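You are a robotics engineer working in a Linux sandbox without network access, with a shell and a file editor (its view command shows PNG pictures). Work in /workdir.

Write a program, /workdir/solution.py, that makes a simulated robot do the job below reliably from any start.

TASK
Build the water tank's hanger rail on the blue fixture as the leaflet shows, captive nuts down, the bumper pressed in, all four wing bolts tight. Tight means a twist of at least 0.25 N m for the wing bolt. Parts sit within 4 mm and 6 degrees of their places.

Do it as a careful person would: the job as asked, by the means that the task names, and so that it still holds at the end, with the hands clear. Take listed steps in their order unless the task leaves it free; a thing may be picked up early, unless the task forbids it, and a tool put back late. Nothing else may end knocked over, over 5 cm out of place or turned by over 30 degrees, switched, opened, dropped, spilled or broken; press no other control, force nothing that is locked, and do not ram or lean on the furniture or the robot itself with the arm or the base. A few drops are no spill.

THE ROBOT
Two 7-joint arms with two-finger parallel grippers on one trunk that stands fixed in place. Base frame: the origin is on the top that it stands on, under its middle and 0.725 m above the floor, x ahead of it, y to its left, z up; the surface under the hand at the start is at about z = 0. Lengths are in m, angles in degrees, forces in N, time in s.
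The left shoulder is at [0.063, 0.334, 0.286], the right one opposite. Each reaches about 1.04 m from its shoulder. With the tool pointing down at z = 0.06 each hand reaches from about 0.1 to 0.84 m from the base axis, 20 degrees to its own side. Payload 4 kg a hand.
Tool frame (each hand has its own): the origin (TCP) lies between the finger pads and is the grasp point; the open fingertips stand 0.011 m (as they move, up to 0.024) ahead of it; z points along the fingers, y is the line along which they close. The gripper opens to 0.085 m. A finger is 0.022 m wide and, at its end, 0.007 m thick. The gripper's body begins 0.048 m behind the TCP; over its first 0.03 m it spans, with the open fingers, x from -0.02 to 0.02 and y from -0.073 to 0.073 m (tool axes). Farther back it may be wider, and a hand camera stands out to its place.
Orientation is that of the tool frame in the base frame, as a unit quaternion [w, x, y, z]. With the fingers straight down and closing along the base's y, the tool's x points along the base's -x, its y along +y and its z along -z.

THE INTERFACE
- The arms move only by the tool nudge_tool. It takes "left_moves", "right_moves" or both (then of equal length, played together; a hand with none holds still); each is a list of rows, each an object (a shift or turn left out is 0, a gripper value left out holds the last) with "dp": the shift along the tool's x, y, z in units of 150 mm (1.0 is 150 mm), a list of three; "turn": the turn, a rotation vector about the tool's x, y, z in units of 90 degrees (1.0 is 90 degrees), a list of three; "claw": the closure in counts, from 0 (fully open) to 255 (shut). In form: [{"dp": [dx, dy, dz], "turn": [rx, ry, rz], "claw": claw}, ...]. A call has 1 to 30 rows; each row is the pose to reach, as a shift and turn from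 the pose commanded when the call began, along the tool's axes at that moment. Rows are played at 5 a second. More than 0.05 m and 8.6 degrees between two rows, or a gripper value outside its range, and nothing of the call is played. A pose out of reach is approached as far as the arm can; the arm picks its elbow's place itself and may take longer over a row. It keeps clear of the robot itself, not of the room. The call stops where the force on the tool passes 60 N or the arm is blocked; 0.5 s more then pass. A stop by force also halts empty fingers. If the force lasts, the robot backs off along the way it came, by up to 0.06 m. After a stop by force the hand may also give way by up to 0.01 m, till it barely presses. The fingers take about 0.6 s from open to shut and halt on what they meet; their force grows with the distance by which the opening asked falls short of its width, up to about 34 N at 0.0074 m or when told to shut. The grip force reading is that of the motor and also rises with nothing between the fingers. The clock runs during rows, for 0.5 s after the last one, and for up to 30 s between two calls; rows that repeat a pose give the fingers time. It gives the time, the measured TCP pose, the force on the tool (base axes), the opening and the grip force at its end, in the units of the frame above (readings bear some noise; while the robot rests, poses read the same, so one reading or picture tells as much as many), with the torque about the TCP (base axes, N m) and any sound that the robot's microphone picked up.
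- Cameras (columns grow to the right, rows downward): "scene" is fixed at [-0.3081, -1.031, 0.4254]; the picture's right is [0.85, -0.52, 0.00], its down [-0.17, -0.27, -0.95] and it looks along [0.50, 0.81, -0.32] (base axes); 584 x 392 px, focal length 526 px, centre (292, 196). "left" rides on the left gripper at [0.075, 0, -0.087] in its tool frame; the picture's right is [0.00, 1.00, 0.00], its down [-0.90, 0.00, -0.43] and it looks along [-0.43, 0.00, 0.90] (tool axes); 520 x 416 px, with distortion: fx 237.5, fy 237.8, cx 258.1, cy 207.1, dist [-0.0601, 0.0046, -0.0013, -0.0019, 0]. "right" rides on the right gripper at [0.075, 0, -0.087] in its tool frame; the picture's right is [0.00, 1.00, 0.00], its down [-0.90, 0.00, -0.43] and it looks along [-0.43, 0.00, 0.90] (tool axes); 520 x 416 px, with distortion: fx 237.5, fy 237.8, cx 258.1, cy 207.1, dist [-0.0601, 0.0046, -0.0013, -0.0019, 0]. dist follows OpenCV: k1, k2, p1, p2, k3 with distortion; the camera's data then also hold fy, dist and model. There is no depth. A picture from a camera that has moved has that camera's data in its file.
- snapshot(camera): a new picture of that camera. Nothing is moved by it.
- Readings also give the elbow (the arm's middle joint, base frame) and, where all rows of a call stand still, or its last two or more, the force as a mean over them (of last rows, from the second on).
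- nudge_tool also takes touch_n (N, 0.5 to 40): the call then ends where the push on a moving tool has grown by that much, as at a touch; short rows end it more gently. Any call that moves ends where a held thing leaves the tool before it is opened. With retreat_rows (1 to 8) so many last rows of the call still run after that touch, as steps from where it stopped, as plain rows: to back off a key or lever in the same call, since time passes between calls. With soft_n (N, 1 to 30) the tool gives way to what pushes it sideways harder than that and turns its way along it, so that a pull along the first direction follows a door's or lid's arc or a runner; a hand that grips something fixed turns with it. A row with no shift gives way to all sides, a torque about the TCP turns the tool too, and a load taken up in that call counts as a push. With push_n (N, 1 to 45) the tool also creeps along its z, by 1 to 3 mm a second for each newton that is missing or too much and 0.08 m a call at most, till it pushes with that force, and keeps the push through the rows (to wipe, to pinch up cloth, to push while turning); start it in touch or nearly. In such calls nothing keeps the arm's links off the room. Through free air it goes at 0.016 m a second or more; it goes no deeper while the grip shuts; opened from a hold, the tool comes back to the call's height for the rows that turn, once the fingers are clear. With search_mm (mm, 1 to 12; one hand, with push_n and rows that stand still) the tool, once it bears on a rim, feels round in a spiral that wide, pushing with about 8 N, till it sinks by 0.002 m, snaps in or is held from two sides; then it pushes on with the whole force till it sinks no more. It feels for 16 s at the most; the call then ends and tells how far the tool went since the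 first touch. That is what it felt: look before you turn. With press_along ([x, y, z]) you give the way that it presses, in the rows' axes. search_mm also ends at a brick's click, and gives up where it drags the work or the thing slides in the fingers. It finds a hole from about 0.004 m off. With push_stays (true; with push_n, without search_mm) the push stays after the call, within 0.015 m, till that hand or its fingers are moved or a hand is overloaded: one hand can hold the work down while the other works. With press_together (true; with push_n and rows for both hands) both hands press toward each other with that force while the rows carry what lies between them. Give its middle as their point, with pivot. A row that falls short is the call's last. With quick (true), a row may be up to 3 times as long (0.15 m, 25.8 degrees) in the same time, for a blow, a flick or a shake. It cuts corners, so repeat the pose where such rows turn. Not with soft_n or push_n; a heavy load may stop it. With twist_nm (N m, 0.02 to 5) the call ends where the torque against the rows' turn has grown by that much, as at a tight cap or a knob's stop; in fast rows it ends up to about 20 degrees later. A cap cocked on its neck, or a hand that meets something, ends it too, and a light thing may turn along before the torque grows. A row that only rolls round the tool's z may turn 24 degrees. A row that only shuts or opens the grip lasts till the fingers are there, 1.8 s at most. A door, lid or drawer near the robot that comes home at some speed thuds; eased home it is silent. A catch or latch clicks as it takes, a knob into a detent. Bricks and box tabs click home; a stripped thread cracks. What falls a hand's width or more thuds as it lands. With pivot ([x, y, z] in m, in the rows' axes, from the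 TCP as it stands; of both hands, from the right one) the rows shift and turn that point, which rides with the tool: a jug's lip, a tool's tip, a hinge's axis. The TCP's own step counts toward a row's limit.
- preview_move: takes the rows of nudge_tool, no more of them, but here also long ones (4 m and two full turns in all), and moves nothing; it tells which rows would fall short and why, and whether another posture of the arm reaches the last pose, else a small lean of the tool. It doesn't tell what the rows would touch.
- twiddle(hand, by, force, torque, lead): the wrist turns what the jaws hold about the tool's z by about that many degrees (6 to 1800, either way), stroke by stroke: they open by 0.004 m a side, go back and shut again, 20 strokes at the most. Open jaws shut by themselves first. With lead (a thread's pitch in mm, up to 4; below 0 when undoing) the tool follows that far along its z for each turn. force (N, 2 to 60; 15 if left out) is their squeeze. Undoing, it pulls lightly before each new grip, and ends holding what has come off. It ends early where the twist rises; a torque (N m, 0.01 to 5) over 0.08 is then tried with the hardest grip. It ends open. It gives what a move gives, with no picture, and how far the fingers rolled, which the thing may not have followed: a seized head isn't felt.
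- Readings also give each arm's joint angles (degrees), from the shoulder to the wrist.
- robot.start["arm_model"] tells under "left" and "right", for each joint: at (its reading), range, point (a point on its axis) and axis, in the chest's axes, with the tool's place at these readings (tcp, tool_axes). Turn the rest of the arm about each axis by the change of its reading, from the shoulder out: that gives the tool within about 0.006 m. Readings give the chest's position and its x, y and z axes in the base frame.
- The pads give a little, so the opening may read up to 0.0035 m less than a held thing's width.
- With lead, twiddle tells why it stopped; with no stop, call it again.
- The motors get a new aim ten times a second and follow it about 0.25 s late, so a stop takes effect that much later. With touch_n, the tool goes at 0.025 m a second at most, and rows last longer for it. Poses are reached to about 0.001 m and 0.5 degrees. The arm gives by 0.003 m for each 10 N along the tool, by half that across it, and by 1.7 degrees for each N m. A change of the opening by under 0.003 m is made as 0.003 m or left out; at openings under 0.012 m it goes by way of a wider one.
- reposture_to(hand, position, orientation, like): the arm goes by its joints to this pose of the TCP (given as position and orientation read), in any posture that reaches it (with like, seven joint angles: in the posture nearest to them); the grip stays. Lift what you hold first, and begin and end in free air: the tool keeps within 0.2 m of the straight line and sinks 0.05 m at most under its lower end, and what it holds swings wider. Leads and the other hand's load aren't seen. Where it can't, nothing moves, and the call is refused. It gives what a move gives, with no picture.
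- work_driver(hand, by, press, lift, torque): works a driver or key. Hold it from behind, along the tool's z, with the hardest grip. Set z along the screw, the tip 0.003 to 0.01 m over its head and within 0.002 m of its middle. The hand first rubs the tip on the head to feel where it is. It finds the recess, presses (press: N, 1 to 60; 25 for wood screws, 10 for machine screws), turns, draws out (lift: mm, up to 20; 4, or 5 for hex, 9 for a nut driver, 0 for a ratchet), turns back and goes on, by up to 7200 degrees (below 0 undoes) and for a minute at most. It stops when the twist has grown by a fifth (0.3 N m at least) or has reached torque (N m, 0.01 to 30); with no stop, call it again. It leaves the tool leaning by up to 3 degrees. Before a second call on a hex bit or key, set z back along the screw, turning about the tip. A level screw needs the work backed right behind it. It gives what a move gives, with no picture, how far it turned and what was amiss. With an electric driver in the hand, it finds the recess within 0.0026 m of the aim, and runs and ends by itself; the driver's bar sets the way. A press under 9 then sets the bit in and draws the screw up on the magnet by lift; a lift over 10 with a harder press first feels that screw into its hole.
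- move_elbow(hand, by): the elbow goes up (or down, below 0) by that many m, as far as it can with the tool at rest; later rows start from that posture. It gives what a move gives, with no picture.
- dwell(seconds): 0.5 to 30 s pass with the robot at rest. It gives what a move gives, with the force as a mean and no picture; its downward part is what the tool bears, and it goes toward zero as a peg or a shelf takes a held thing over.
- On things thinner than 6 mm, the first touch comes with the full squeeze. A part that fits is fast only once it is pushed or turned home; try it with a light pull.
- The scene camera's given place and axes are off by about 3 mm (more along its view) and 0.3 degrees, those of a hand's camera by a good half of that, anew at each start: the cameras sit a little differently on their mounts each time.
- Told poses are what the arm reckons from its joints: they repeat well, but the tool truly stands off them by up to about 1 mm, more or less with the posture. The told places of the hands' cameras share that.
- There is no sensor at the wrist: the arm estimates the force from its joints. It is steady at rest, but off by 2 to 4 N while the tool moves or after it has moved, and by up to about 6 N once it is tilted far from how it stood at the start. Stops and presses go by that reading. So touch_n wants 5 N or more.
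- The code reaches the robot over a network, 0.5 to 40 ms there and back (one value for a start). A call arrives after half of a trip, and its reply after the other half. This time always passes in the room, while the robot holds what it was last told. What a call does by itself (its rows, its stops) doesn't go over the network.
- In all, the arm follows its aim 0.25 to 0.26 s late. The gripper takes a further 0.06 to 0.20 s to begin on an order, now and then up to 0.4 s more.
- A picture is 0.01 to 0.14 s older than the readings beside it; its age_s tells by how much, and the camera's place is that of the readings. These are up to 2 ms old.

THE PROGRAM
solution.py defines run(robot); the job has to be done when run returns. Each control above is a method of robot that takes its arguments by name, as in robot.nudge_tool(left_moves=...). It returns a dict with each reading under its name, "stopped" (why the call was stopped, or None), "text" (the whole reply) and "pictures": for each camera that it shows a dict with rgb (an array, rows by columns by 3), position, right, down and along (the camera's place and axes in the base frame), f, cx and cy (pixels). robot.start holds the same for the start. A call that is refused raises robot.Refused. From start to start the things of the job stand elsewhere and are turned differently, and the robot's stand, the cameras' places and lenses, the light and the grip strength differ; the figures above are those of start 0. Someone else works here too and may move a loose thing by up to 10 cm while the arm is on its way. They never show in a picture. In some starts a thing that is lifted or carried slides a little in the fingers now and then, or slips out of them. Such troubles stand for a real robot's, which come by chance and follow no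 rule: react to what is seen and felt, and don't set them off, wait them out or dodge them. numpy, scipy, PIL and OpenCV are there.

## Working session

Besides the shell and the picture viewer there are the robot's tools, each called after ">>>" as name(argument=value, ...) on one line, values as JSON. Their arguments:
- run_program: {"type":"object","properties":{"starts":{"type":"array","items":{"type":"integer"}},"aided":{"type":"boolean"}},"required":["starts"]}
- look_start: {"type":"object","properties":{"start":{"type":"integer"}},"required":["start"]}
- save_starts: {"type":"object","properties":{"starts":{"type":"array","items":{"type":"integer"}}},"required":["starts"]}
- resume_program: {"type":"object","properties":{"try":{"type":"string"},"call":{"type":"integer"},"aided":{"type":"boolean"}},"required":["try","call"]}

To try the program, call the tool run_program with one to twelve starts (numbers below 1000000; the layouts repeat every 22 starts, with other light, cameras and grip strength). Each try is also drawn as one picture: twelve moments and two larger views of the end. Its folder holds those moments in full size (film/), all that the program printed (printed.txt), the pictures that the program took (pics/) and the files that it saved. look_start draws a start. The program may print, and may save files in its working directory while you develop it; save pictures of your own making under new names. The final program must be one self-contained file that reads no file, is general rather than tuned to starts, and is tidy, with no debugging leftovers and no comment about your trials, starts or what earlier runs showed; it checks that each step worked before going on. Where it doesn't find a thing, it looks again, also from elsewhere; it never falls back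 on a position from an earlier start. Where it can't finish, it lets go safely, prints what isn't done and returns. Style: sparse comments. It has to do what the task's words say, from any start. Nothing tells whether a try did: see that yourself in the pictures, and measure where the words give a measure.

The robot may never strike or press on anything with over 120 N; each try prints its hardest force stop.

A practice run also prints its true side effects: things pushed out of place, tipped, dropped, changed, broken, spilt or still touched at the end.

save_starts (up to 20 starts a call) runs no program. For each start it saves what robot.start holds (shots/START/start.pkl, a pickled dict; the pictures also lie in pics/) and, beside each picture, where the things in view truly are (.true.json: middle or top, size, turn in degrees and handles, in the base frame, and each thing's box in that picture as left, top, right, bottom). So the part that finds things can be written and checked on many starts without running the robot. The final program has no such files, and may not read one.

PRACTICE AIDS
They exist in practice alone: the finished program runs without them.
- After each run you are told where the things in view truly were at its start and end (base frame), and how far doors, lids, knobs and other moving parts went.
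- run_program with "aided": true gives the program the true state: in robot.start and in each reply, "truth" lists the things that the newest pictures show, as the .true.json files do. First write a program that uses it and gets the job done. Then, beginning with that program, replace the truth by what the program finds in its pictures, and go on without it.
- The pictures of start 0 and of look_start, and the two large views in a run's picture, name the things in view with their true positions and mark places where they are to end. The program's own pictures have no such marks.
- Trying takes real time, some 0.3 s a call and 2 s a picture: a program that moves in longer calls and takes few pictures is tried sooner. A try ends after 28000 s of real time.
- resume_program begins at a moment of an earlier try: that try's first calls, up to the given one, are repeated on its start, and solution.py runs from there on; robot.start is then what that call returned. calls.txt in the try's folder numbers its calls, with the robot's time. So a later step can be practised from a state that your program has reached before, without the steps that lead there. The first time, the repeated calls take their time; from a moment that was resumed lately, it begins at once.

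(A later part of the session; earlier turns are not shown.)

```bash
cd /workdir; cat dev/job.py | head -520
```

```text
# ---------------------------------------------------------------- handling

# The leaflet's steps: the kind, its places along the fixture and the height of its seat; then how far above the
# seat it first meets something, is let go, and may still be let go if it catches (mm).
Step = collections.namedtuple('Step', 'kind places height entry drop leeway')
STEPS = [Step(PLATE, NESTS, 41, 28, 2, 4), Step(RAIL, (0,), 46, 23, 2, 4), Step(BUMPER, (0,), 49, 6, -4, 1.7),
         Step(PAD, (-90, 90), 49, 20, 2, 4), Step(BRACKET, (-90, 90), 57, 12, 2, 4),
         Step(BUSH, NESTS, 61, 11, 13, 15), Step(BOLT, NESTS, 78, 28, 4.5, 12)]
STEP_OF = {step.kind: step for step in STEPS}
SOCKETS = {BUMPER: RAIL, BRACKET: PAD, BUSH: BRACKET, BOLT: BUSH}
PITCH = 0.0015
WIDE_REACH, CLOSE_REACH = (6, 4, 3, 2, 1.5, 1.5), (2, 1.5, 1.5)


class Stuck(Exception):
    """The job can't go on."""


def refit(cell, thing, views, spread=LEVEL, about=None):
    """The pose near the known one that suits the pictures best, and the share of its edges that are met."""
    kind, views = thing.kind, [cell.seen_by(view, thing) for view in views]
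    spread = spread if kind.period or tilt_of(thing.T) > 10 else spread[:5] + (0,)
    widest = np.argsort(spread, kind='stable')[-3:]
    grid = [(1.5 * s, 0.7 if k < 3 else 1) if k in widest else (0, 0) for k, s in enumerate(spread)]
    starts = (thing.T, WIDE_REACH), (thing.T, CLOSE_REACH), (hunt(kind, thing.T, views, grid, about), CLOSE_REACH)
    fits = [fit(kind, T, views, spread, reaches, about) for T, reaches in starts]
    T, met = max(fits, key=lambda f: f[1] - 10 * gap(f[0], thing.T)[0])
    note('refit', thing, T, met, 0)
    return T, met


def confirm(cell, thing, view):
    """Correct where a part lies; raises Trouble if it isn't about where it was."""
    upright = tilt_of(thing.T) < 0.5
    spread = (3, 3, 1, 2, 2, 8) if view.arm.other.held else LEVEL if upright else (2, 2, 0.5, 1, 1, 2)
    T, met = refit(cell, thing, [view], spread, pose(thing.middle))
    far, angle = gap(T, thing.T)
    if met < (0.6 if upright and not view.arm.other.held else 0.45):
        thing.lost = True
        raise Trouble(f'a {thing.kind.name} is not where it should be')
    thing.T = T
    if (far > 0.006 or angle > 8) and not view.arm.other.held:
        raise Trouble(f'a {thing.kind.name} has shifted')


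def seek(cell, thing):
    """Find a part that was moved or has slipped from the fingers, however it lies."""
    kind, last = thing.kind, thing.middle
    known = [other for other in cell.things if not other.lost]

    def worth(find):
        middle = apply(find[0], kind.middle)
        return (find[1] - 0.06 * ramp(np.linalg.norm((middle - last)[:2]), 0.01, 0.1)
                - 0.12 * sum(np.linalg.norm(middle - miss) < 0.012 for miss in thing.misses))

    y = cell.fixture.T[1, 3]
    stations = [np.array([x, y + dy, 0]) for x in (0.1, 0.32) for dy in (-0.45, -0.22, 0, 0.22, 0.45)]
    found = [(thing.T, 0.0)]
    for point in [last * (1, 1, 0)] + sorted(stations, key=lambda station: np.linalg.norm(station - last)):
        views = cell.views_round(point, 0.3)
        hints = [locate(kind, views, known, middle) for middle in suspects(kind, views, known, point, 10)]
        hints.append(locate(kind, views, known, last, [thing.T]))
        tried = []
        for T, met in sorted(hints, key=worth, reverse=True):
            middle = apply(T, kind.middle)
            if met < 0.42 or len(tried) == 3 or any(np.linalg.norm(middle - other) < 0.015 for other in tried):
                continue
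            note('suspect', kind, T, met, len(views))
            tried.append(middle)
            close = cell.views_round(middle, max(0.17 + 0.7 * kind.half.max(), 0.24 - middle[2]))
            found.append(locate(kind, close if len(close) > 1 else close + views, known, middle, [T]))
            note('found', kind, *found[-1], len(close))
            if worth(found[-1]) > 0.68:
                break
        if max(map(worth, found)) > 0.52:
            break
    T, met = max(found, key=worth)
    if met < 0.5:
        raise Stuck(f'a {kind.name} was not found again')
    thing.T, thing.seen, thing.lost, thing.strayed = T, T[:3, 3], False, True


def hover(plan):
    """Bring the open hand over a part and take a picture."""
    arm = plan.arm
    if not arm.other.held:
        arm.other.park()
    arm.jaws(plan.grip.wide)
    arm.travel(plan.start)
    arm.move(shifted(plan.thing.T @ plan.hold, HOVER * UP))
    return arm.look()


def pinch(plan, aim):
    """Come down to the tool pose `aim` and shut the fingers; they leave again unless they meet what they should."""
    arm, grip = plan.arm, plan.grip
    arm.move(shifted(aim, 0.022 * way_up(aim)))
    try:
        arm.move(aim, step=0.004, touch_n=10)
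        if not -0.004 < arm.jaws(0) - grip.width < 0.0025 or arm.width < 0.002:
            raise Trouble(f'the fingers missed a {plan.thing.kind.name}')
    except Trouble:
        arm.jaws(grip.wide)
        arm.line(shifted(arm.tool, HOVER * way_up(aim)), step=0.015)
        raise


def take(cell, plan):
    """Grip a part, on the table or in the other hand, and lift it a little."""
    thing, arm = plan.thing, plan.arm
    giver = arm.other if arm.other.held else None
    confirm(cell, thing, hover(plan))
    try:
        pinch(plan, thing.T @ plan.hold)
    except Trouble:
        thing.lost = not giver
        thing.misses.append(thing.middle)
        raise
    carried = inv(plan.hold)
    carried[[0, 2], 3] = (inv(arm.tool) @ thing.T)[[0, 2], 3]
    if giver:
        giver.release(giver.span + 0.012)
    arm.held, arm.carried, arm.span, thing.misses = thing, carried, plan.grip.width, []
    arm.move(shifted(arm.aim, HOVER * UP), step=0.015)
    if giver:
        giver.line(giver.tool @ pose((0, 0, -0.09)))
        with contextlib.suppress(Trouble):
            giver.park()


def check_hold(cell, plan, view, doubt):
    """Allow for a held part having slid; returns the camera's error across the fingers, where it can't slide."""
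    thing, arm = plan.thing, plan.arm
    pads = apply(thing.T, (plan.grip.along, 0, (plan.grip.low + plan.grip.high) / 2))
    about = flat(*pads, math.degrees(math.atan2(view.tool[0, 1], -view.tool[1, 1])))
    shown = Thing(SQUEEZED_PAD, thing.T) if thing.kind is PAD else thing
    near, before = refit(cell, shown, [view], (0.7, 0.7, 0.7, 0, 1, 0), about)
    T, met = refit(cell, shown, [view], (3, 0.7, 5, 0, 5, 0) if doubt else (0.7, 0.7, 5, 0, 1, 0), about)
    error = view.tool[:3, 1] * ((near - thing.T)[:3, 3] @ view.tool[:3, 1]) * (before > 0.8)
    plain = met > before + 0.2 and gap(T, thing.T)[0] > 0.0025 and thing.kind is not BOLT
    if met > 0.7 and (plain or doubt and met > before + 0.08):
        note('SLID', thing.kind.name, *gap(T, thing.T))
        thing.T, arm.carried = T, inv(view.tool) @ T
    return error


def socket_offset(cell, plan, view, error):
    """How far the hole that a part goes into lies off its nominal place."""
    holders = [thing for thing in cell.of(SOCKETS.get(plan.thing.kind)) if thing.seated]
    if not holders or plan.goal[2, 3] < 0.045:
        return np.zeros(3)
    holder = min(holders, key=lambda thing: gap(thing.T, plan.goal)[0])
    T, met = refit(cell, holder, [view], (1.5, 1.5, 0, 0, 0, 1))
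    if holder.kind is BUSH and not holder.trusted and (met < 0.65 or gap(T, holder.T)[0] > 0.0022):
        holder.seated, holder.lost, holder.trusted = False, True, True
        raise Trouble('a bush is not in its place')
    return (T @ inv(holder.T) @ plan.goal - plan.goal)[:3, 3] - error if met > 0.7 else np.zeros(3)


def nut_offset(cell, goal):
    """How far the nut under a bolt's seat was seen off its nominal place."""
    offsets = [(plate.seen - goal[:3, 3]) * (1, 1, 0) for plate in cell.of(PLATE) if plate.seated]
    return next((0.7 * offset for offset in offsets if np.linalg.norm(offset) < 0.004), np.zeros(3))


def lower(arm, aim, socket, step):
    """Bring the held part down by way of its socket toward the tool pose `aim`; it feels for the hole if it catches."""
    entry, drop, leeway = np.array(step[3:]) / 1000
    arm.move(shifted(aim, socket + (drop if drop > entry else entry + 0.004) * UP), step=0.005, touch_n=10)
    if drop < entry:
        arm.line(shifted(aim, drop * UP), step=0.002, touch_n=8)
    note('short', arm.tool[2, 3] - aim[2, 3])
    if arm.tool[2, 3] - aim[2, 3] < leeway:
        return True
    arm.press(10, search_mm=4)
    note('searched', arm.tool[2, 3] - aim[2, 3])
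    return arm.tool[2, 3] - aim[2, 3] < max(leeway, np.clip(entry - 0.003, 0.004, 0.009))


def put(cell, plan, step):
    """Set the held part down at its goal and see that it lies there."""
    thing, arm, kind = plan.thing, plan.arm, plan.thing.kind
    arm.travel(plan.end)
    for attempt in range(3):
        arm.move(shifted(plan.goal @ inv(arm.carried), max(HOVER, step.entry / 1000 + 0.02) * UP))
        view = arm.look()
        seen = socket_offset(cell, plan, view, check_hold(cell, plan, view, attempt > 0))
        first, last = (0 * seen if kind is BRACKET else seen), (nut_offset(cell, plan.goal) if kind is BOLT else seen)
        if lower(arm, shifted(plan.goal, last) @ inv(arm.carried), first - last, step):
            break
    else:
        raise Trouble(f'a {kind.name} does not go into its place')
    if kind is BUMPER and plan.goal[2, 3] > 0.045 and not thing.finished:
        arm.press(45, 8)
    arm.release(plan.grip.loose)
    thing.T, thing.started = plan.goal, False
    arm.line(shifted(arm.aim, (HOVER - max(step.drop, 0) / 1000) * UP), step=0.015)
    if not lies_right(cell, thing, [arm.look()]) and not lies_right(cell, thing, cell.views_round(thing.T[:3, 3], 0.2)):
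        thing.lost = True
        raise Trouble(f'a {kind.name} does not lie right')


def lies_right(cell, thing, views):
    """Whether the pictures show a part level at the place where it is thought to be."""
    sway = min(6, math.degrees(0.002 / thing.kind.half.max()))
    T, met = refit(cell, thing, views, (2, 2, 1.5, sway, sway, 2), pose(thing.middle))
    thing.seen = T[:3, 3]
    return met > 0.6 and in_seat(thing.kind, T, [thing.T])


def transfer(cell, plan, step):
    """Take a part to its goal; if it can't be set down there, it goes back or to a spare place."""
    thing, source = plan.thing, plan.thing.T
    guided = step._replace(drop=-4, leeway=1.7)
    unusual = aside(source, plan.goal) < 0.01 or plan.goal[2, 3] < step.height / 1000 - 0.004
    try:
        take(cell, plan)
        put(cell, plan, guided if unusual else step)
    except Trouble:
        thing.failed.append((plan.arm.name, plan.lean))
        if plan.arm.held:
            note('BACK', traceback.format_exc().splitlines()[-1])
            ways = (plan_put(plan, T, cell.obstacles(thing)) for T in cell.spare_places(thing))
            back = min(filter(None, ways), key=lambda p: gap(p.goal, source)[0], default=None)
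            put(cell, back or plan._replace(goal=source, end=plan.start), guided._replace(entry=30))
            thing.lost = thing.strayed
        raise


def hand_over(cell, pick, plan, step):
    """Turn a part upright with one hand and take it on with the other."""
    thing, arm, source = pick.thing, pick.arm, pick.thing.T
    try:
        take(cell, pick)
        arm.travel(pick.end)
        arm.move(pick.goal @ inv(arm.carried))
        transfer(cell, plan, step)
    except Trouble:
        thing.failed.append((arm.name, pick.lean))
        if arm.held:
            arm.other.park()
            arm.travel(pick.start)
            arm.move(shifted(source @ pick.hold, HOVER * UP))
            arm.line(source @ pick.hold, step=0.004, touch_n=8)
            arm.release(pick.grip.wide)
            thing.lost = True
        raise


def draw_clear(cell, draw):
    thing, arm = draw.thing, draw.arm
    arm.other.park()
    arm.jaws(draw.width)
    arm.travel(draw.start)
    arm.move(shifted(draw.tool, HOVER * UP))
    was = thing.T
    confirm(cell, thing, arm.look())
    aim = shifted(draw.tool, thing.T[:3, 3] - was[:3, 3])
    arm.move(shifted(aim, 0.022 * UP))
    arm.move(aim, step=0.004, touch_n=10)
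    arm.line(shifted(aim, draw.shift), step=0.004, touch_n=15)
    way = draw.shift / np.linalg.norm(draw.shift)
    thing.T = shifted(thing.T, way * max(0, (arm.tool - aim)[:3, 3] @ way - 0.004))
    arm.move(shifted(arm.tool, 0.08 * UP - 0.01 * way), step=0.015)
    thing.lost = thing.strayed
    if not thing.lost:
        view = arm.look()
        thing.T = hunt(thing.kind, thing.T, [view], [(12, 2), (12, 2), (0, 0), (0, 0), (0, 0), (24, 3)])
        confirm(cell, thing, view)


def seats(cell, step):
    return [cell.fixture.T @ pose((x / 1000, 0, step.height / 1000)) for x in step.places]


def aside(A, B):
    return np.linalg.norm((A - B)[:2, 3])


def open_seats(cell, step):
    return [T for T in seats(cell, step) if not any(t.seated and aside(t.T, T) < 0.01 for t in cell.of(step.kind))]


def in_seat(kind, T, places):
    """Whether a part at T sits in one of these seats."""
    askew = [abs(wrap(yaw_of(T) - yaw_of(S), 180)) if kind.period and kind is not BOLT else 0 for S in places]
    deepest = 0.012 if kind is BOLT else 0.0032
    return any(aside(T, S) < 0.0035 and -deepest < T[2, 3] - S[2, 3] < 0.0032 and max(off, tilt_of(T)) < 5
               for S, off in zip(places, askew))


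def move_some(cell, step, things, goals):
    """Move one of these parts to one of the goals or on its way there; tells whether there was a way."""
    plan = plan_direct(cell, things, goals)
    for thing in things:
        plan = plan or plan_relay(cell, thing, goals)
    if plan:
        note('plan', plan.thing, plan)
        transfer(cell, plan, step)
    for thing in things:
        if not plan and tilt_of(thing.T) > 35:
            for arm in cell.arms:
                arm.park()
            pick, plan = plan_hand_over(cell, thing, goals)
            if plan:
                note('plan', thing, pick), note('relay', thing, plan)
                hand_over(cell, pick, plan, step)
    if plan:
        plan.thing.seated = in_seat(step.kind, plan.goal, goals)
    return bool(plan)


def move_one(cell, step):
    """Make one move toward filling a step's seats; parts that have strayed come first."""
    goals = open_seats(cell, step)
    loose = [thing for thing in cell.of(step.kind) if not thing.seated]
    for thing in loose:
        if thing.lost:
            seek(cell, thing)
            thing.seated = in_seat(step.kind, thing.T, goals)
            return
    choices = [([thing], [T]) for thing in loose for T in goals if aside(thing.T, T) < 0.01]
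    choices += [([thing], goals) for thing in loose if thing.strayed] + [(loose, goals)]
    if any(move_some(cell, step, *choice) for choice in choices):
        return
    for thing in loose:
        draw = plan_draw(cell, thing, goals)
        if draw:
            note('draw', thing.kind.name, thing.T, draw.arm.name, draw.tool, np.round(draw.shift, 3))
            return draw_clear(cell, draw)
    doubted = [thing for thing in loose if len(thing.misses) < 2]
    if not doubted:
        raise Stuck(f'there is no way to handle a {step.kind.name}')
    doubted[0].lost = True
    doubted[0].misses.append(doubted[0].middle)


def inspect(cell, things):
    """Look over seated parts again from several sides; one that isn't seen in its seat is taken for lost."""
    views = cell.views_round(np.mean([thing.T[:3, 3] for thing in things], 0), 0.24)
    for thing in things:
        if not lies_right(cell, thing, views) and not lies_right(cell, thing, cell.views_round(thing.T[:3, 3], 0.18)):
            thing.seated, thing.finished, thing.lost = False, False, True


def place(cell, step):
    move_one(cell, step)
    if len(step.places) > 1 and step.kind is not BOLT and not open_seats(cell, step):
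        inspect(cell, cell.of(step.kind))


def square_up(cell, bracket):
    """Pinch a bracket together with its pad across their width, which brings their holes in line."""
    pad = min(cell.of(PAD), key=lambda pad: aside(pad.T, bracket.T))
    obstacles = cell.obstacles(pad)
    for lean in LEANS:
        plans = [plan_pick(pad, pad.T, arm, grip, lean, obstacles) for grip in GRIPS[PAD] for arm in cell.arms]
        if any(plans):
            plan = min(filter(None, plans), key=lambda plan: plan.cost)
            note('square', plan.arm.name, lean, plan.grip.along)
            T, _ = refit(cell, bracket, [hover(plan)], (1.5, 1.5, 0, 0, 0, 1))
            pinch(plan, shifted(pad.T, 0.5 * (T - bracket.T)[:3, 3]) @ plan.hold)
            plan.arm.jaws(plan.grip.wide)
            plan.arm.line(shifted(plan.arm.aim, HOVER * UP), step=0.015)
            break
    bracket.finished = True


def push_on(cell, bumper, newtons):
    """Push on the bumper with shut fingers; returns how far they stop above the top of a seated one."""
    top = np.array([*bumper.T[:2, 3], seats(cell, STEP_OF[BUMPER])[0][2, 3] + 0.015 + tip_ahead(0)])
    tools = [pose(top + 0.002 * UP, pointing_down(yaw)) for yaw in ROUND]
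    stances = [(best_stance(arm, tools, 0, cell.obstacles(bumper), arm.joints), arm) for arm in cell.arms]
    if not any(stance for stance, _ in stances):
        raise Stuck('the bumper is out of reach')
    (_, k, above), arm = min((s for s in stances if s[0]), key=lambda s: s[0][0])
    arm.other.park()
    arm.rise()
    arm.jaws(0)
    arm.travel(above)
    arm.move(shifted(tools[k], 0.014 * UP))
    arm.line(shifted(tools[k], -0.006 * UP), step=0.002, touch_n=8)
    arm.press(newtons, 10)
    proud = arm.tool[2, 3] - top[2]
    note('proud', proud)
    arm.line(shifted(arm.tool, HOVER * UP), step=0.015)
    return proud


def press_bumper(cell, bumper):
    """Press the bumper in; it is heard to snap."""
    inspect(cell, [bumper])
    if not bumper.lost:
        push_on(cell, bumper, 45)


def settle(cell, bumper):
    """Push the finished rail down on the fixture; if it stays up, the outer bolts are gone over again."""
    cell.settled = push_on(cell, bumper, 20) < 0.0022
    for bolt in cell.of(BOLT):
        if not cell.settled and aside(bolt.T, bumper.T) > 0.09:
            bolt.finished, bolt.proud = False, True


class Strokes:
    """A hand over a wing bolt that turns it clockwise, from the heading `first` on for half a turn at a time.

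    The fingers stay SLOT apart and take the wings along after PLAY degrees, so that they don't rock the stack.
    """

    def __init__(self, arm, first, span, bolt):
        self.arm, self.first, self.span, self.bolt = arm, first, span, bolt

    def turned(self):
        return 100 - wrap(yaw_of(self.arm.tool) - self.first + 100)

    def tool(self, turned, above=0.0):
        x, y, z = self.bolt.T[:3, 3]
        return flat(x, y, max(z, 0.069) + above + 0.0015, self.first - turned) @ GRIPS[BOLT][0].tool(0, 0)

    def swing(self, turned, above=0.0):
        """Turn the open hand, and bring it back over the bolt."""
        if self.arm.roll(turned - self.turned()):
            raise Trouble('the hand met something beside a wing bolt')
        self.arm.move(self.tool(turned, above))

    def come_down(self, cell):
        """See how the wings stand, also if the bolt has been raised, and lower the open fingers beside them."""
        bolt, arm = self.bolt, self.arm
        views, fits = [], []
        for turned in (130, 50):
            self.swing(turned, OVER_WINGS)
            views.append(cell.seen_by(arm.look(), bolt))
        for side, rise, span in ((1, 0, 4), (2.4, 2, 10)):
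            if not fits or max(fits, key=lambda f: f[1])[1] < 0.58:
                grid = [(side, 1.2), (side, 1.2), (span, 2), (0, 0), (0, 0), (15, 5)]
                guesses = [hunt(BOLT, bolt.T @ flat(0, 0, rise / 1000, yaw), views, grid) for yaw in range(0, 180, 30)]
                fits += [fit(BOLT, T, views, (1, 1, 2, 1, 1, 5)) for T in guesses]
        T, met = max(fits, key=lambda f: f[1])
        note('wings', T, met, len(fits))
        if met < 0.45:
            bolt.seated, bolt.lost = False, True
            raise Trouble('a wing bolt is not in its place')
        rise = (T - bolt.T)[2, 3]
        if abs(rise) > 0.0035:
            bolt.T, bolt.proud = shifted(bolt.T, rise * UP), rise > 0
        turned = (self.first - yaw_of(T)) % 180
        self.swing(turned, OVER_WINGS)
        arm.move(self.tool(turned), step=0.005, touch_n=10)

    def wiggle(self):
        """Lift a raised bolt a little and lower it at places round about, till its nut drops back into the nest."""
        arm = self.arm
        if 0.002 < arm.jaws(0) < 0.008:
            start = arm.tool
            for x, y in np.vstack([(0, 0), circle(1.5, 6), circle(3, 8)[::-1]]) / 1000:
                arm.line(shifted(start, np.array([x, y, 0.002])), step=0.002)
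                arm.line(shifted(start, np.array([x, y, -0.011])), step=0.002, touch_n=7)
                sunk = (start - arm.tool)[2, 3]
                note('wiggle', x, y, sunk)
                if sunk > 0.005:
                    self.bolt.T = shifted(self.bolt.T, (0.001 - sunk) * UP)
                    break
        arm.jaws(GRIPS[BOLT][0].wide)
        arm.move(self.tool(self.turned()))

    def resists(self):
        """Turn on in small steps; tells whether the wings take the full twist or pry the fingers apart."""
        for _ in range(5):
            felt = self.bolt.twist = self.arm.torque[2]
            note("twist", felt, self.arm.width, self.arm.tool, self.bolt.T)
            if felt > (0.3 if self.arm.width > SLOT + 0.005 else 0.5):
                return True
            if felt < 0.15 and self.arm.width < SLOT + 0.002 or self.turned() > self.span - 3:
                break
            self.arm.roll(5)
        return False

    def run_down(self, most):
        """Turn the wings till they resist, or by about `most` degrees."""
        bolt, arm = self.bolt, self.arm
        if bolt.proud:
            self.wiggle()
        wings, end, bolt.proud = self.turned(), min(self.span, 180 + PLAY), False
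        for _ in range(24):
            if bolt.T[2, 3] < 0.066:
                break
            arm.jaws(SLOT)
            stopped = arm.roll(end - self.turned(), twist_nm=0.35)
            by = max(0, self.turned() - PLAY - wings)
            wings, most = wings + by, most - by
            bolt.T = flat(*bolt.T[:3, 3] - PITCH * by / 360 * UP, self.first - wings)
            if stopped:
                arm.roll(4)
            if most < 0 or stopped and self.resists():
                return
            if self.turned() > end - 8:
                arm.jaws(SWEEP)
                wings -= 180
                self.swing(max(wings, 0))
        raise Trouble('a wing bolt turns without getting tight')


def turn_bolt(cell, bolt, most):
    seat = min(seats(cell, STEP_OF[BOLT]), key=lambda T: gap(T, bolt.T)[0])
    bolt.T = flat(*(seat[:3, 3] + nut_offset(cell, seat))[:2], bolt.T[2, 3], yaw_of(bolt.T))
    plan = plan_strokes(cell, bolt)
    if not plan:
        raise Stuck('a wing bolt is out of reach')
    arm, first, span, above = plan
    arm.other.park()
    arm.jaws(GRIPS[BOLT][0].wide)
    arm.travel(above)
    strokes = Strokes(arm, first, span, bolt)
    try:
        strokes.come_down(cell)
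        strokes.run_down(most)
    finally:
```

```bash
cd /workdir; sed -n 520,620p dev/job.py; cat dev/motion.py
```

```text
    finally:
        arm.jaws(max(arm.width + 0.01, GRIPS[BOLT][0].wide))
        arm.rise()


def start_thread(cell, bolt):
    """Give a bolt its first turn, after which it can't jump out while the others are worked on."""
    turn_bolt(cell, bolt, 270)
    bolt.started = True


def tighten(cell, bolt):
    turn_bolt(cell, bolt, math.inf)
    bolt.proud = bolt.T[2, 3] > 0.074
    if bolt.proud:
        raise Trouble('a wing bolt binds before it is down')
    bolt.finished = True


FINISHES = {BUMPER: press_bumper, BRACKET: square_up, BOLT: tighten}


def next_task(cell):
    """The first thing that is left to do in the leaflet's order: an action, its subject and the tries it gets."""
    for step in STEPS:
        things = sorted(cell.of(step.kind), key=lambda thing: (thing.proud, aside(thing.T, cell.fixture.T)))
        for thing in things:
            if step.kind is BOLT and thing.seated and not thing.started:
                return start_thread, thing, 5
        if open_seats(cell, step):
            return place, step, 3 * len(step.places) + 12
        for thing in things:
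            if step.kind in FINISHES and not thing.finished:
                return FINISHES[step.kind], thing, 5
    return None if cell.settled else (settle, cell.of(BUMPER)[0], 3)


def let_go(arm):
    """Set down whatever the hand holds, right where it is, and lift the open hand."""
    if arm.held:
        arm.line(shifted(arm.tool, -arm.tool[2, 3] * UP), step=0.005, touch_n=8)
        arm.held.lost = True
    arm.release(max(arm.width + 0.012, 0.02))
    arm.rise()


def build(cell):
    tries = collections.Counter()
    for task in iter(lambda: next_task(cell), None):
        action, subject, allowed = task
        tries[task] += 1
        if tries[task] > allowed:
            raise Stuck(f'too many tries with a {subject.kind.name}')
        checkpoint(cell)
        try:
            action(cell, subject)
        except (Trouble, cell.robot.Refused) as why:
            note('TROUBLE', why)
            print('Trying again:', why)
            for arm in cell.arms:
                if arm.held:
                    with contextlib.suppress(Trouble):
                        let_go(arm)


def left_undone(cell):
    def count(step, done):
        return len(step.places) - sum(getattr(thing, done) for thing in cell.of(step.kind))

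    left = [(count(step, 'seated'), f'{step.kind.name} not in place') for step in STEPS]
    left += [(count(STEP_OF[BUMPER], 'finished'), 'bumper not pressed in'),
             (count(STEP_OF[BOLT], 'finished'), 'wing bolt not tight'),
             (int(not cell.settled), 'rail not down on the fixture')]
    return [f'{number} x {what}' for number, what in left if number]


def run(robot):
    cell = Cell(robot)
    try:
        cell.survey()
        build(cell)
    except Exception as why:
        note('EXC', traceback.format_exc())
        print('Stopped:', why)
    for action, arm in itertools.product((let_go, Arm.park), cell.arms):
        with contextlib.suppress(Trouble, robot.Refused):
            action(arm)
    undone = left_undone(cell)
    if undone:
        print('Not done:', '; '.join(undone))
    else:
        twists = ', '.join(f'{bolt.twist:.2f}' for bolt in cell.of(BOLT))
        print(f'The hanger rail is built; its wing bolts took {twists} N m.')


# ---------------------------------------------------------------- arms

class Trouble(Exception):
    """A step didn't go as planned."""


def shortest_way(nodes, free):
    """The shortest chain of postures from the first node to the second whose links are all free, or None."""
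    cost = np.linalg.norm(nodes[:, None] - nodes, axis=2) ** 1.5 + 300
    checked = set()
    for _ in range(150):
        before, chain = dijkstra(cost, indices=1, return_predecessors=True)[1], [0]
        while chain[-1] > 1 or len(chain) == 1:
            chain.append(before[chain[-1]])
        if chain[-1] < 0:
            return None
        for a, b in zip(chain, chain[1:]):
            if (a, b) not in checked and not free(nodes[a], nodes[b]):
                cost[a, b] = cost[b, a] = np.inf
                break
            checked.add((a, b))
        else:
            return list(nodes[chain])
    return None


class Arm:
    """One arm: its readings, its straight and planned moves, and its pictures."""

    def __init__(self, cell, name):
        self.cell, self.robot, self.name = cell, cell.robot, name
        chest = pose(cell.reply['chest position'], np.array(cell.reply['chest axes'], float).T)
        self.chain = Chain(cell.robot.start['arm_model'][name], chest)
        self.mount = np.eye(4)
        self.white = None
        self.held, self.carried, self.span = None, None, 0.0
        self.parked, self.rest = False, np.zeros(7)
        self.aim, self.on_course = self.tool, False

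    @property
    def other(self):
        return next(arm for arm in self.cell.arms if arm is not self)

    @property
    def tool(self):
        w, x, y, z = self.cell.reply[self.name + '_orientation']
        return pose(self.cell.reply[self.name + '_position'], Rotation.from_quat([x, y, z, w]).as_matrix())

    @property
    def joints(self):
        return np.array(self.cell.reply[self.name + '_joint angles'], float)

    @property
    def width(self):
        return float(np.clip(self.cell.reply[self.name + '_grip_width'], 0, 0.085))

    @property
    def torque(self):
        return np.array(self.cell.reply[self.name + '_torque'], float)

    @property
    def load(self):
        return moved(self.carried, self.held.kind.boxes, 0.003) if self.held else []

    def release(self, width):
        self.held = None
        self.jaws(width)

    def read(self, reply, aim=None, pushed=False):
        """Take in a reply; raises Trouble if the fingers have lost what they held."""
        self.cell.reply, self.parked = reply, False
        if aim is not None:
            # Rows count from the commanded pose; after a stop or a push only the reading tells where that is.
            on_course = not (reply['stopped'] or pushed) and gap(aim, self.tool)[0] < 0.0016
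            self.aim, self.on_course = aim if on_course and self.on_course else self.tool, on_course
        for sound in re.findall('snap|pop', str(reply.get('heard'))):
            for bumper in self.cell.of(BUMPER):
                bumper.finished = sound == 'snap'
        if self.held:
            self.held.T = self.tool @ self.carried
        if self.held and self.width < max(0.0015, self.span - 0.006):
            thing, self.held = self.held, None
            thing.lost = True
            note('SLIPPED', thing.kind.name, self.tool)
            self.jaws(0.085)
            raise Trouble(f'a {thing.kind.name} slipped from the fingers')
        return reply['stopped']

    def play(self, steps, **options):
        """Go through poses that are given in the tool's frame; returns why the move was stopped, if it was."""
        rows = [{'dp': (D[:3, 3] / 0.15).tolist(), 'turn': (rotvec(D[:3, :3]) * 2 / np.pi).tolist()} for D in steps]
        reply = self.robot.nudge_tool(**{self.name + '_moves': rows}, **options)
        return self.read(reply, self.aim @ steps[-1], 'push_n' in options)

    def line(self, T, step=0.03, **options):
        """Go straight to T."""
        far, angle = gap(self.aim, T)
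        n = min(29, max(1, math.ceil(max(far / step, angle / 6))))
        return self.play([inv(self.aim) @ between(self.aim, T, min(1, k / n)) for k in range(1, n + 2)], **options)

    def move(self, T, **options):
        """Go straight to T, correcting what is left; raises Trouble if the tool doesn't get there."""
        for _ in range(3):
            stopped = self.line(T, **options)
            if stopped or gap(self.aim, T)[0] < 0.0004:
                break
        if gap(self.tool, T)[0] > 0.003:
            raise Trouble(f'the {self.name} hand fell short: {stopped}')

    def roll(self, angle, **options):
        """Turn about the tool's own axis."""
        n = max(1, math.ceil(abs(angle) / 20))
        rows = [{'turn': [0, 0, angle / 90 * min(1, k / n)]} for k in range(1, n + 3)]
        reply = self.robot.nudge_tool(**{self.name + '_moves': rows}, **options)
        return self.read(reply, self.aim @ flat(0, 0, 0, angle))

    def press(self, newtons, rows=3, **options):
        """Push straight down."""
        return self.play([np.eye(4)] * rows, push_n=newtons, press_along=(-self.tool[2, :3]).tolist(), **options)

    def jaws(self, width):
        claw = int(np.clip(round(255 * (1 - width / 0.0852)), 0, 255))
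        self.read(self.robot.nudge_tool(**{self.name + '_moves': [{'claw': claw}]}))
        return self.width

    def boxes(self, q, width):
        """The hand and the links in a posture."""
        tool, points, _ = self.chain.forward(q)
        centres, radii = link_balls(points, tool)
        return moved(tool[0], hand_boxes(width)) + [(pose(c, tool[0, :3, :3]), np.full(3, r))
                                                    for c, r in zip(centres[0, 5:], radii[5:])]

    def clearance(self, q, things, width=None, load=None, alone=False):
        """Room left around the arm, its hand and its load, for each posture; `alone` takes the other arm as parked."""
        tool, points, _ = self.chain.forward(q)
        centres, radii = link_balls(points, tool)
        own, links, link_radii = centres[:, :11], centres[:, 5:], radii[5:] + 0.008
        mine = hand_boxes(self.width if width is None else width) + (self.load if load is None else load)
        frames, half = stack(mine)
        hand = tool[:, None] @ frames

        arm = self.other
        far_tool, far_points, _ = arm.chain.forward(arm.rest if alone else arm.joints)
        (balls,), ball_radii = link_balls(far_points, far_tool)
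        far_hand = moved(far_tool[0], hand_boxes(arm.width) + arm.load, 0.015)
        B, b = stack(things + moved(np.eye(4), POLE, 0.012) + far_hand)

        apart = np.linalg.norm(links[:, :, None] - balls, axis=3) - link_radii[:, None] - ball_radii
        room = np.min([ball_gaps(links, link_radii, B, b).min((1, 2)), apart.min((1, 2)) - 0.008,
                       ball_gaps(balls[None], ball_radii + 0.012, hand, half).min((1, 2)),
                       ball_gaps(own, radii[:11] + 0.008, hand, half).min((1, 2))], 0)
        rough = ball_gaps(hand[..., :3, 3], np.linalg.norm(half, axis=1), B, b)
        n, i, j = np.nonzero(rough < 0.02)
        if len(n):
            np.minimum.at(room, n, box_gaps(hand[n, i], half[i], B[j], b[j]))
        return np.minimum(room, 0.02)

    def postures(self, poses):
        """For each pose the two wrist postures, as (postures, whether each is usable)."""
        T = np.array(list(poses) * 2)
        n = len(T) // 2
        q, reached = self.chain.solve(T, np.concatenate([self.chain.seeds(T[:n], 1), self.chain.seeds(T[:n], -1)]))
        q = wrap(q)
        usable = reached & (self.chain.slack(q) > 6) & (np.abs(q[:, 4]) < 125)
        return q.reshape(2, n, 7).swapaxes(0, 1), usable.reshape(2, n).T

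    def follow(self, q, poses):
        """The postures near q at these poses, or None where a joint would come to its stop."""
        path, reached = self.chain.solve(np.array(poses), np.tile(q, (len(poses), 1)), 12)
        return path if reached.all() and self.chain.slack(path).min() > 4 else None

    def route(self, goal):
        """Postures that lead to `goal` over everything on the table."""
        walls = self.cell.room()
        start = self.joints
        if self.clearance(goal, [])[0] < -0.012:
            return None

        def free(a, b):
            t = np.linspace(0, 1, max(4, int(np.abs(b - a).max() / 3)))
            given = [k for k, q, end in ((0, a, start), (-1, b, goal)) if np.array_equal(q, end)]
            rooms = (self.clearance(a + t[:, None] * (b - a), things)
                     for things in (walls + [self.cell.slab], moved(np.eye(4), walls, 0.025)))
            return all(room.min() > room[given].min(initial=0.006) - 0.002 for room in rooms)

        def raised(q, by):
            path = self.follow(q, [shifted(self.chain.forward(q)[0][0], by * UP)])
            return q if path is None else path[0]

        ways = [[]]
        for by in (0.04, 0.09, 0.16):
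            ways += [[raised((start + goal) / 2, by)], [raised(start, by), raised(goal, by)]]
        for shoulder, elbow in ((10, 100), (0, 110), (20, 70), (-10, 110)):
            tucked = [np.array([q[0], shoulder, 0, elbow, 0, 180 - shoulder - elbow, q[6]]) for q in (start, goal)]
            ways += [[(tucked[0] + tucked[1]) / 2], tucked, [raised(start, 0.1), *tucked, raised(goal, 0.1)]]
        for way in ways:
            chain = [start, *way, goal]
            if all(free(a, b) for a, b in zip(chain, chain[1:])):
                return chain
        if not (self.other.held or self.other.parked):
            return None
        rng = np.random.default_rng(0)
        mix = rng.uniform(size=(400, 7)) ** 0.5 * np.repeat([[1], [-1]], 200, 0) / 2 + 0.5
        vias = start + mix * (goal - start) + rng.normal(size=(400, 7)) * (25, 18, 10, 22, 20, 25, 25)
        vias = vias[self.chain.slack(vias) > 8]
        vias = vias[self.clearance(vias, moved(np.eye(4), walls, 0.025) + [self.cell.slab]) > 0.012]
        return shortest_way(np.vstack([start, goal, vias]), free)

    def travel(self, goal):
        """Go by the joints to the posture `goal`."""
        self.rise()
        chain = self.route(goal)
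        if chain is None and not self.other.parked:
            self.other.park()
            chain = self.route(goal)
        if chain is None:
            raise Trouble(f'no free way for the {self.name} arm')
        for a, b in zip(chain, chain[1:]):
            self.leg(a, b)

    def leg(self, a, b, splits=3):
        """Go from one posture to the next, in shorter legs where the tool would swing far out or sag."""
        t = np.linspace(0, 1, 9)[:, None]
        tools = self.chain.forward(a + t * (b - a))[0]
        path, aim = tools[:, :3, 3], tools[-1]
        bulge = np.linalg.norm(path - (1 - t) * path[0] - t * path[-1], axis=1).max()
        if not splits or bulge < 0.13 and path[:, 2].min() > path[[0, -1], 2].min() - 0.03:
            x, y, z, w = Rotation.from_matrix(aim[:3, :3]).as_quat()
            with contextlib.suppress(self.robot.Refused):
                reply = self.robot.reposture_to(hand=self.name, position=aim[:3, 3].tolist(),
                                                orientation=[w, x, y, z], like=b.tolist())
                self.on_course = True
                if self.read(reply, aim):
                    raise Trouble(f'the {self.name} arm stopped on its way: {reply["stopped"]}')
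                return
        if not splits:
            raise Trouble(f'the {self.name} arm refused a move')
        self.leg(a, (a + b) / 2, splits - 1)
        self.leg((a + b) / 2, b, splits - 1)

    def headroom(self, T, width=None, load=None):
        """How far the tool has to rise from T to be over everything on the table."""
        mine = hand_boxes(self.width if width is None else width) + (self.load if load is None else load)
        lowest = min(corners(B, half)[:, 2].min() for B, half in moved(T, mine))
        return max(0.0, CLUTTER + 0.012 - lowest)

    def rise(self):
        by = self.headroom(self.tool)
        if by > 0.006:
            return self.line(shifted(self.aim, by * UP))

    def go(self, poses, costs=None):
        """Travel to the best of these poses; returns its index."""
        q, usable = self.postures(poses)
        cost = np.abs(q - self.joints).max(2) / 60 + (0 if costs is None else np.array(costs)[:, None])
        things = self.cell.room() + [self.cell.slab]
        tries = 0
        for k in np.argsort(np.where(usable, cost, np.inf), axis=None)[:usable.sum()]:
            i, j = divmod(k, 2)
            if self.clearance(q[i, j], things, alone=True)[0] < 0.004:
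                continue
            if not self.other.parked and self.clearance(q[i, j], things)[0] < 0.004:
                self.other.park()
            try:
                self.travel(q[i, j])
                return i
            except Trouble:
                tries += 1
                if tries == 4 or self.load:
                    raise
        raise Trouble(f'the {self.name} arm has no pose to go to')

    def park(self):
        if self.parked:
            return
        side = np.sign(self.chain.shoulder[1])
        angles = (70, 50, 30, 10, -10)
        poses = [pose(self.chain.shoulder + turn('z', side * a) @ (0.3, 0, 0.02), pointing_down(side * a + b))
                 for a in angles for b in (0, 90, -90)]
        was, self.other.parked = self.other.parked, True
        try:
            self.go(poses, [(70 - a) / 5 for a in angles for _ in range(3)])
        finally:
            self.other.parked = was
        self.parked, self.rest = True, self.joints

    def view(self, point, height, yaws, leans=(25,)):
        """Take a picture of a point from about this far above it."""
        poses, costs = [], []
        for off, yaw, lean in itertools.product(range(-30, 31, 10), yaws, leans):
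            R = pointing_down(yaw + off, lean) @ CAMERA[:3, :3]
            poses.append(pose(point - height * R[:, 2], R) @ inv(CAMERA))
            costs.append(abs(off) / 10 + abs(lean - leans[0]) / 15)
        self.go(poses, costs)
        self.cell.reply = self.robot.dwell(seconds=0.5)
        return self.look()

    def look(self):
        picture = self.robot.snapshot(camera=self.name)['pictures'][self.name]
        return View(picture, self)
```

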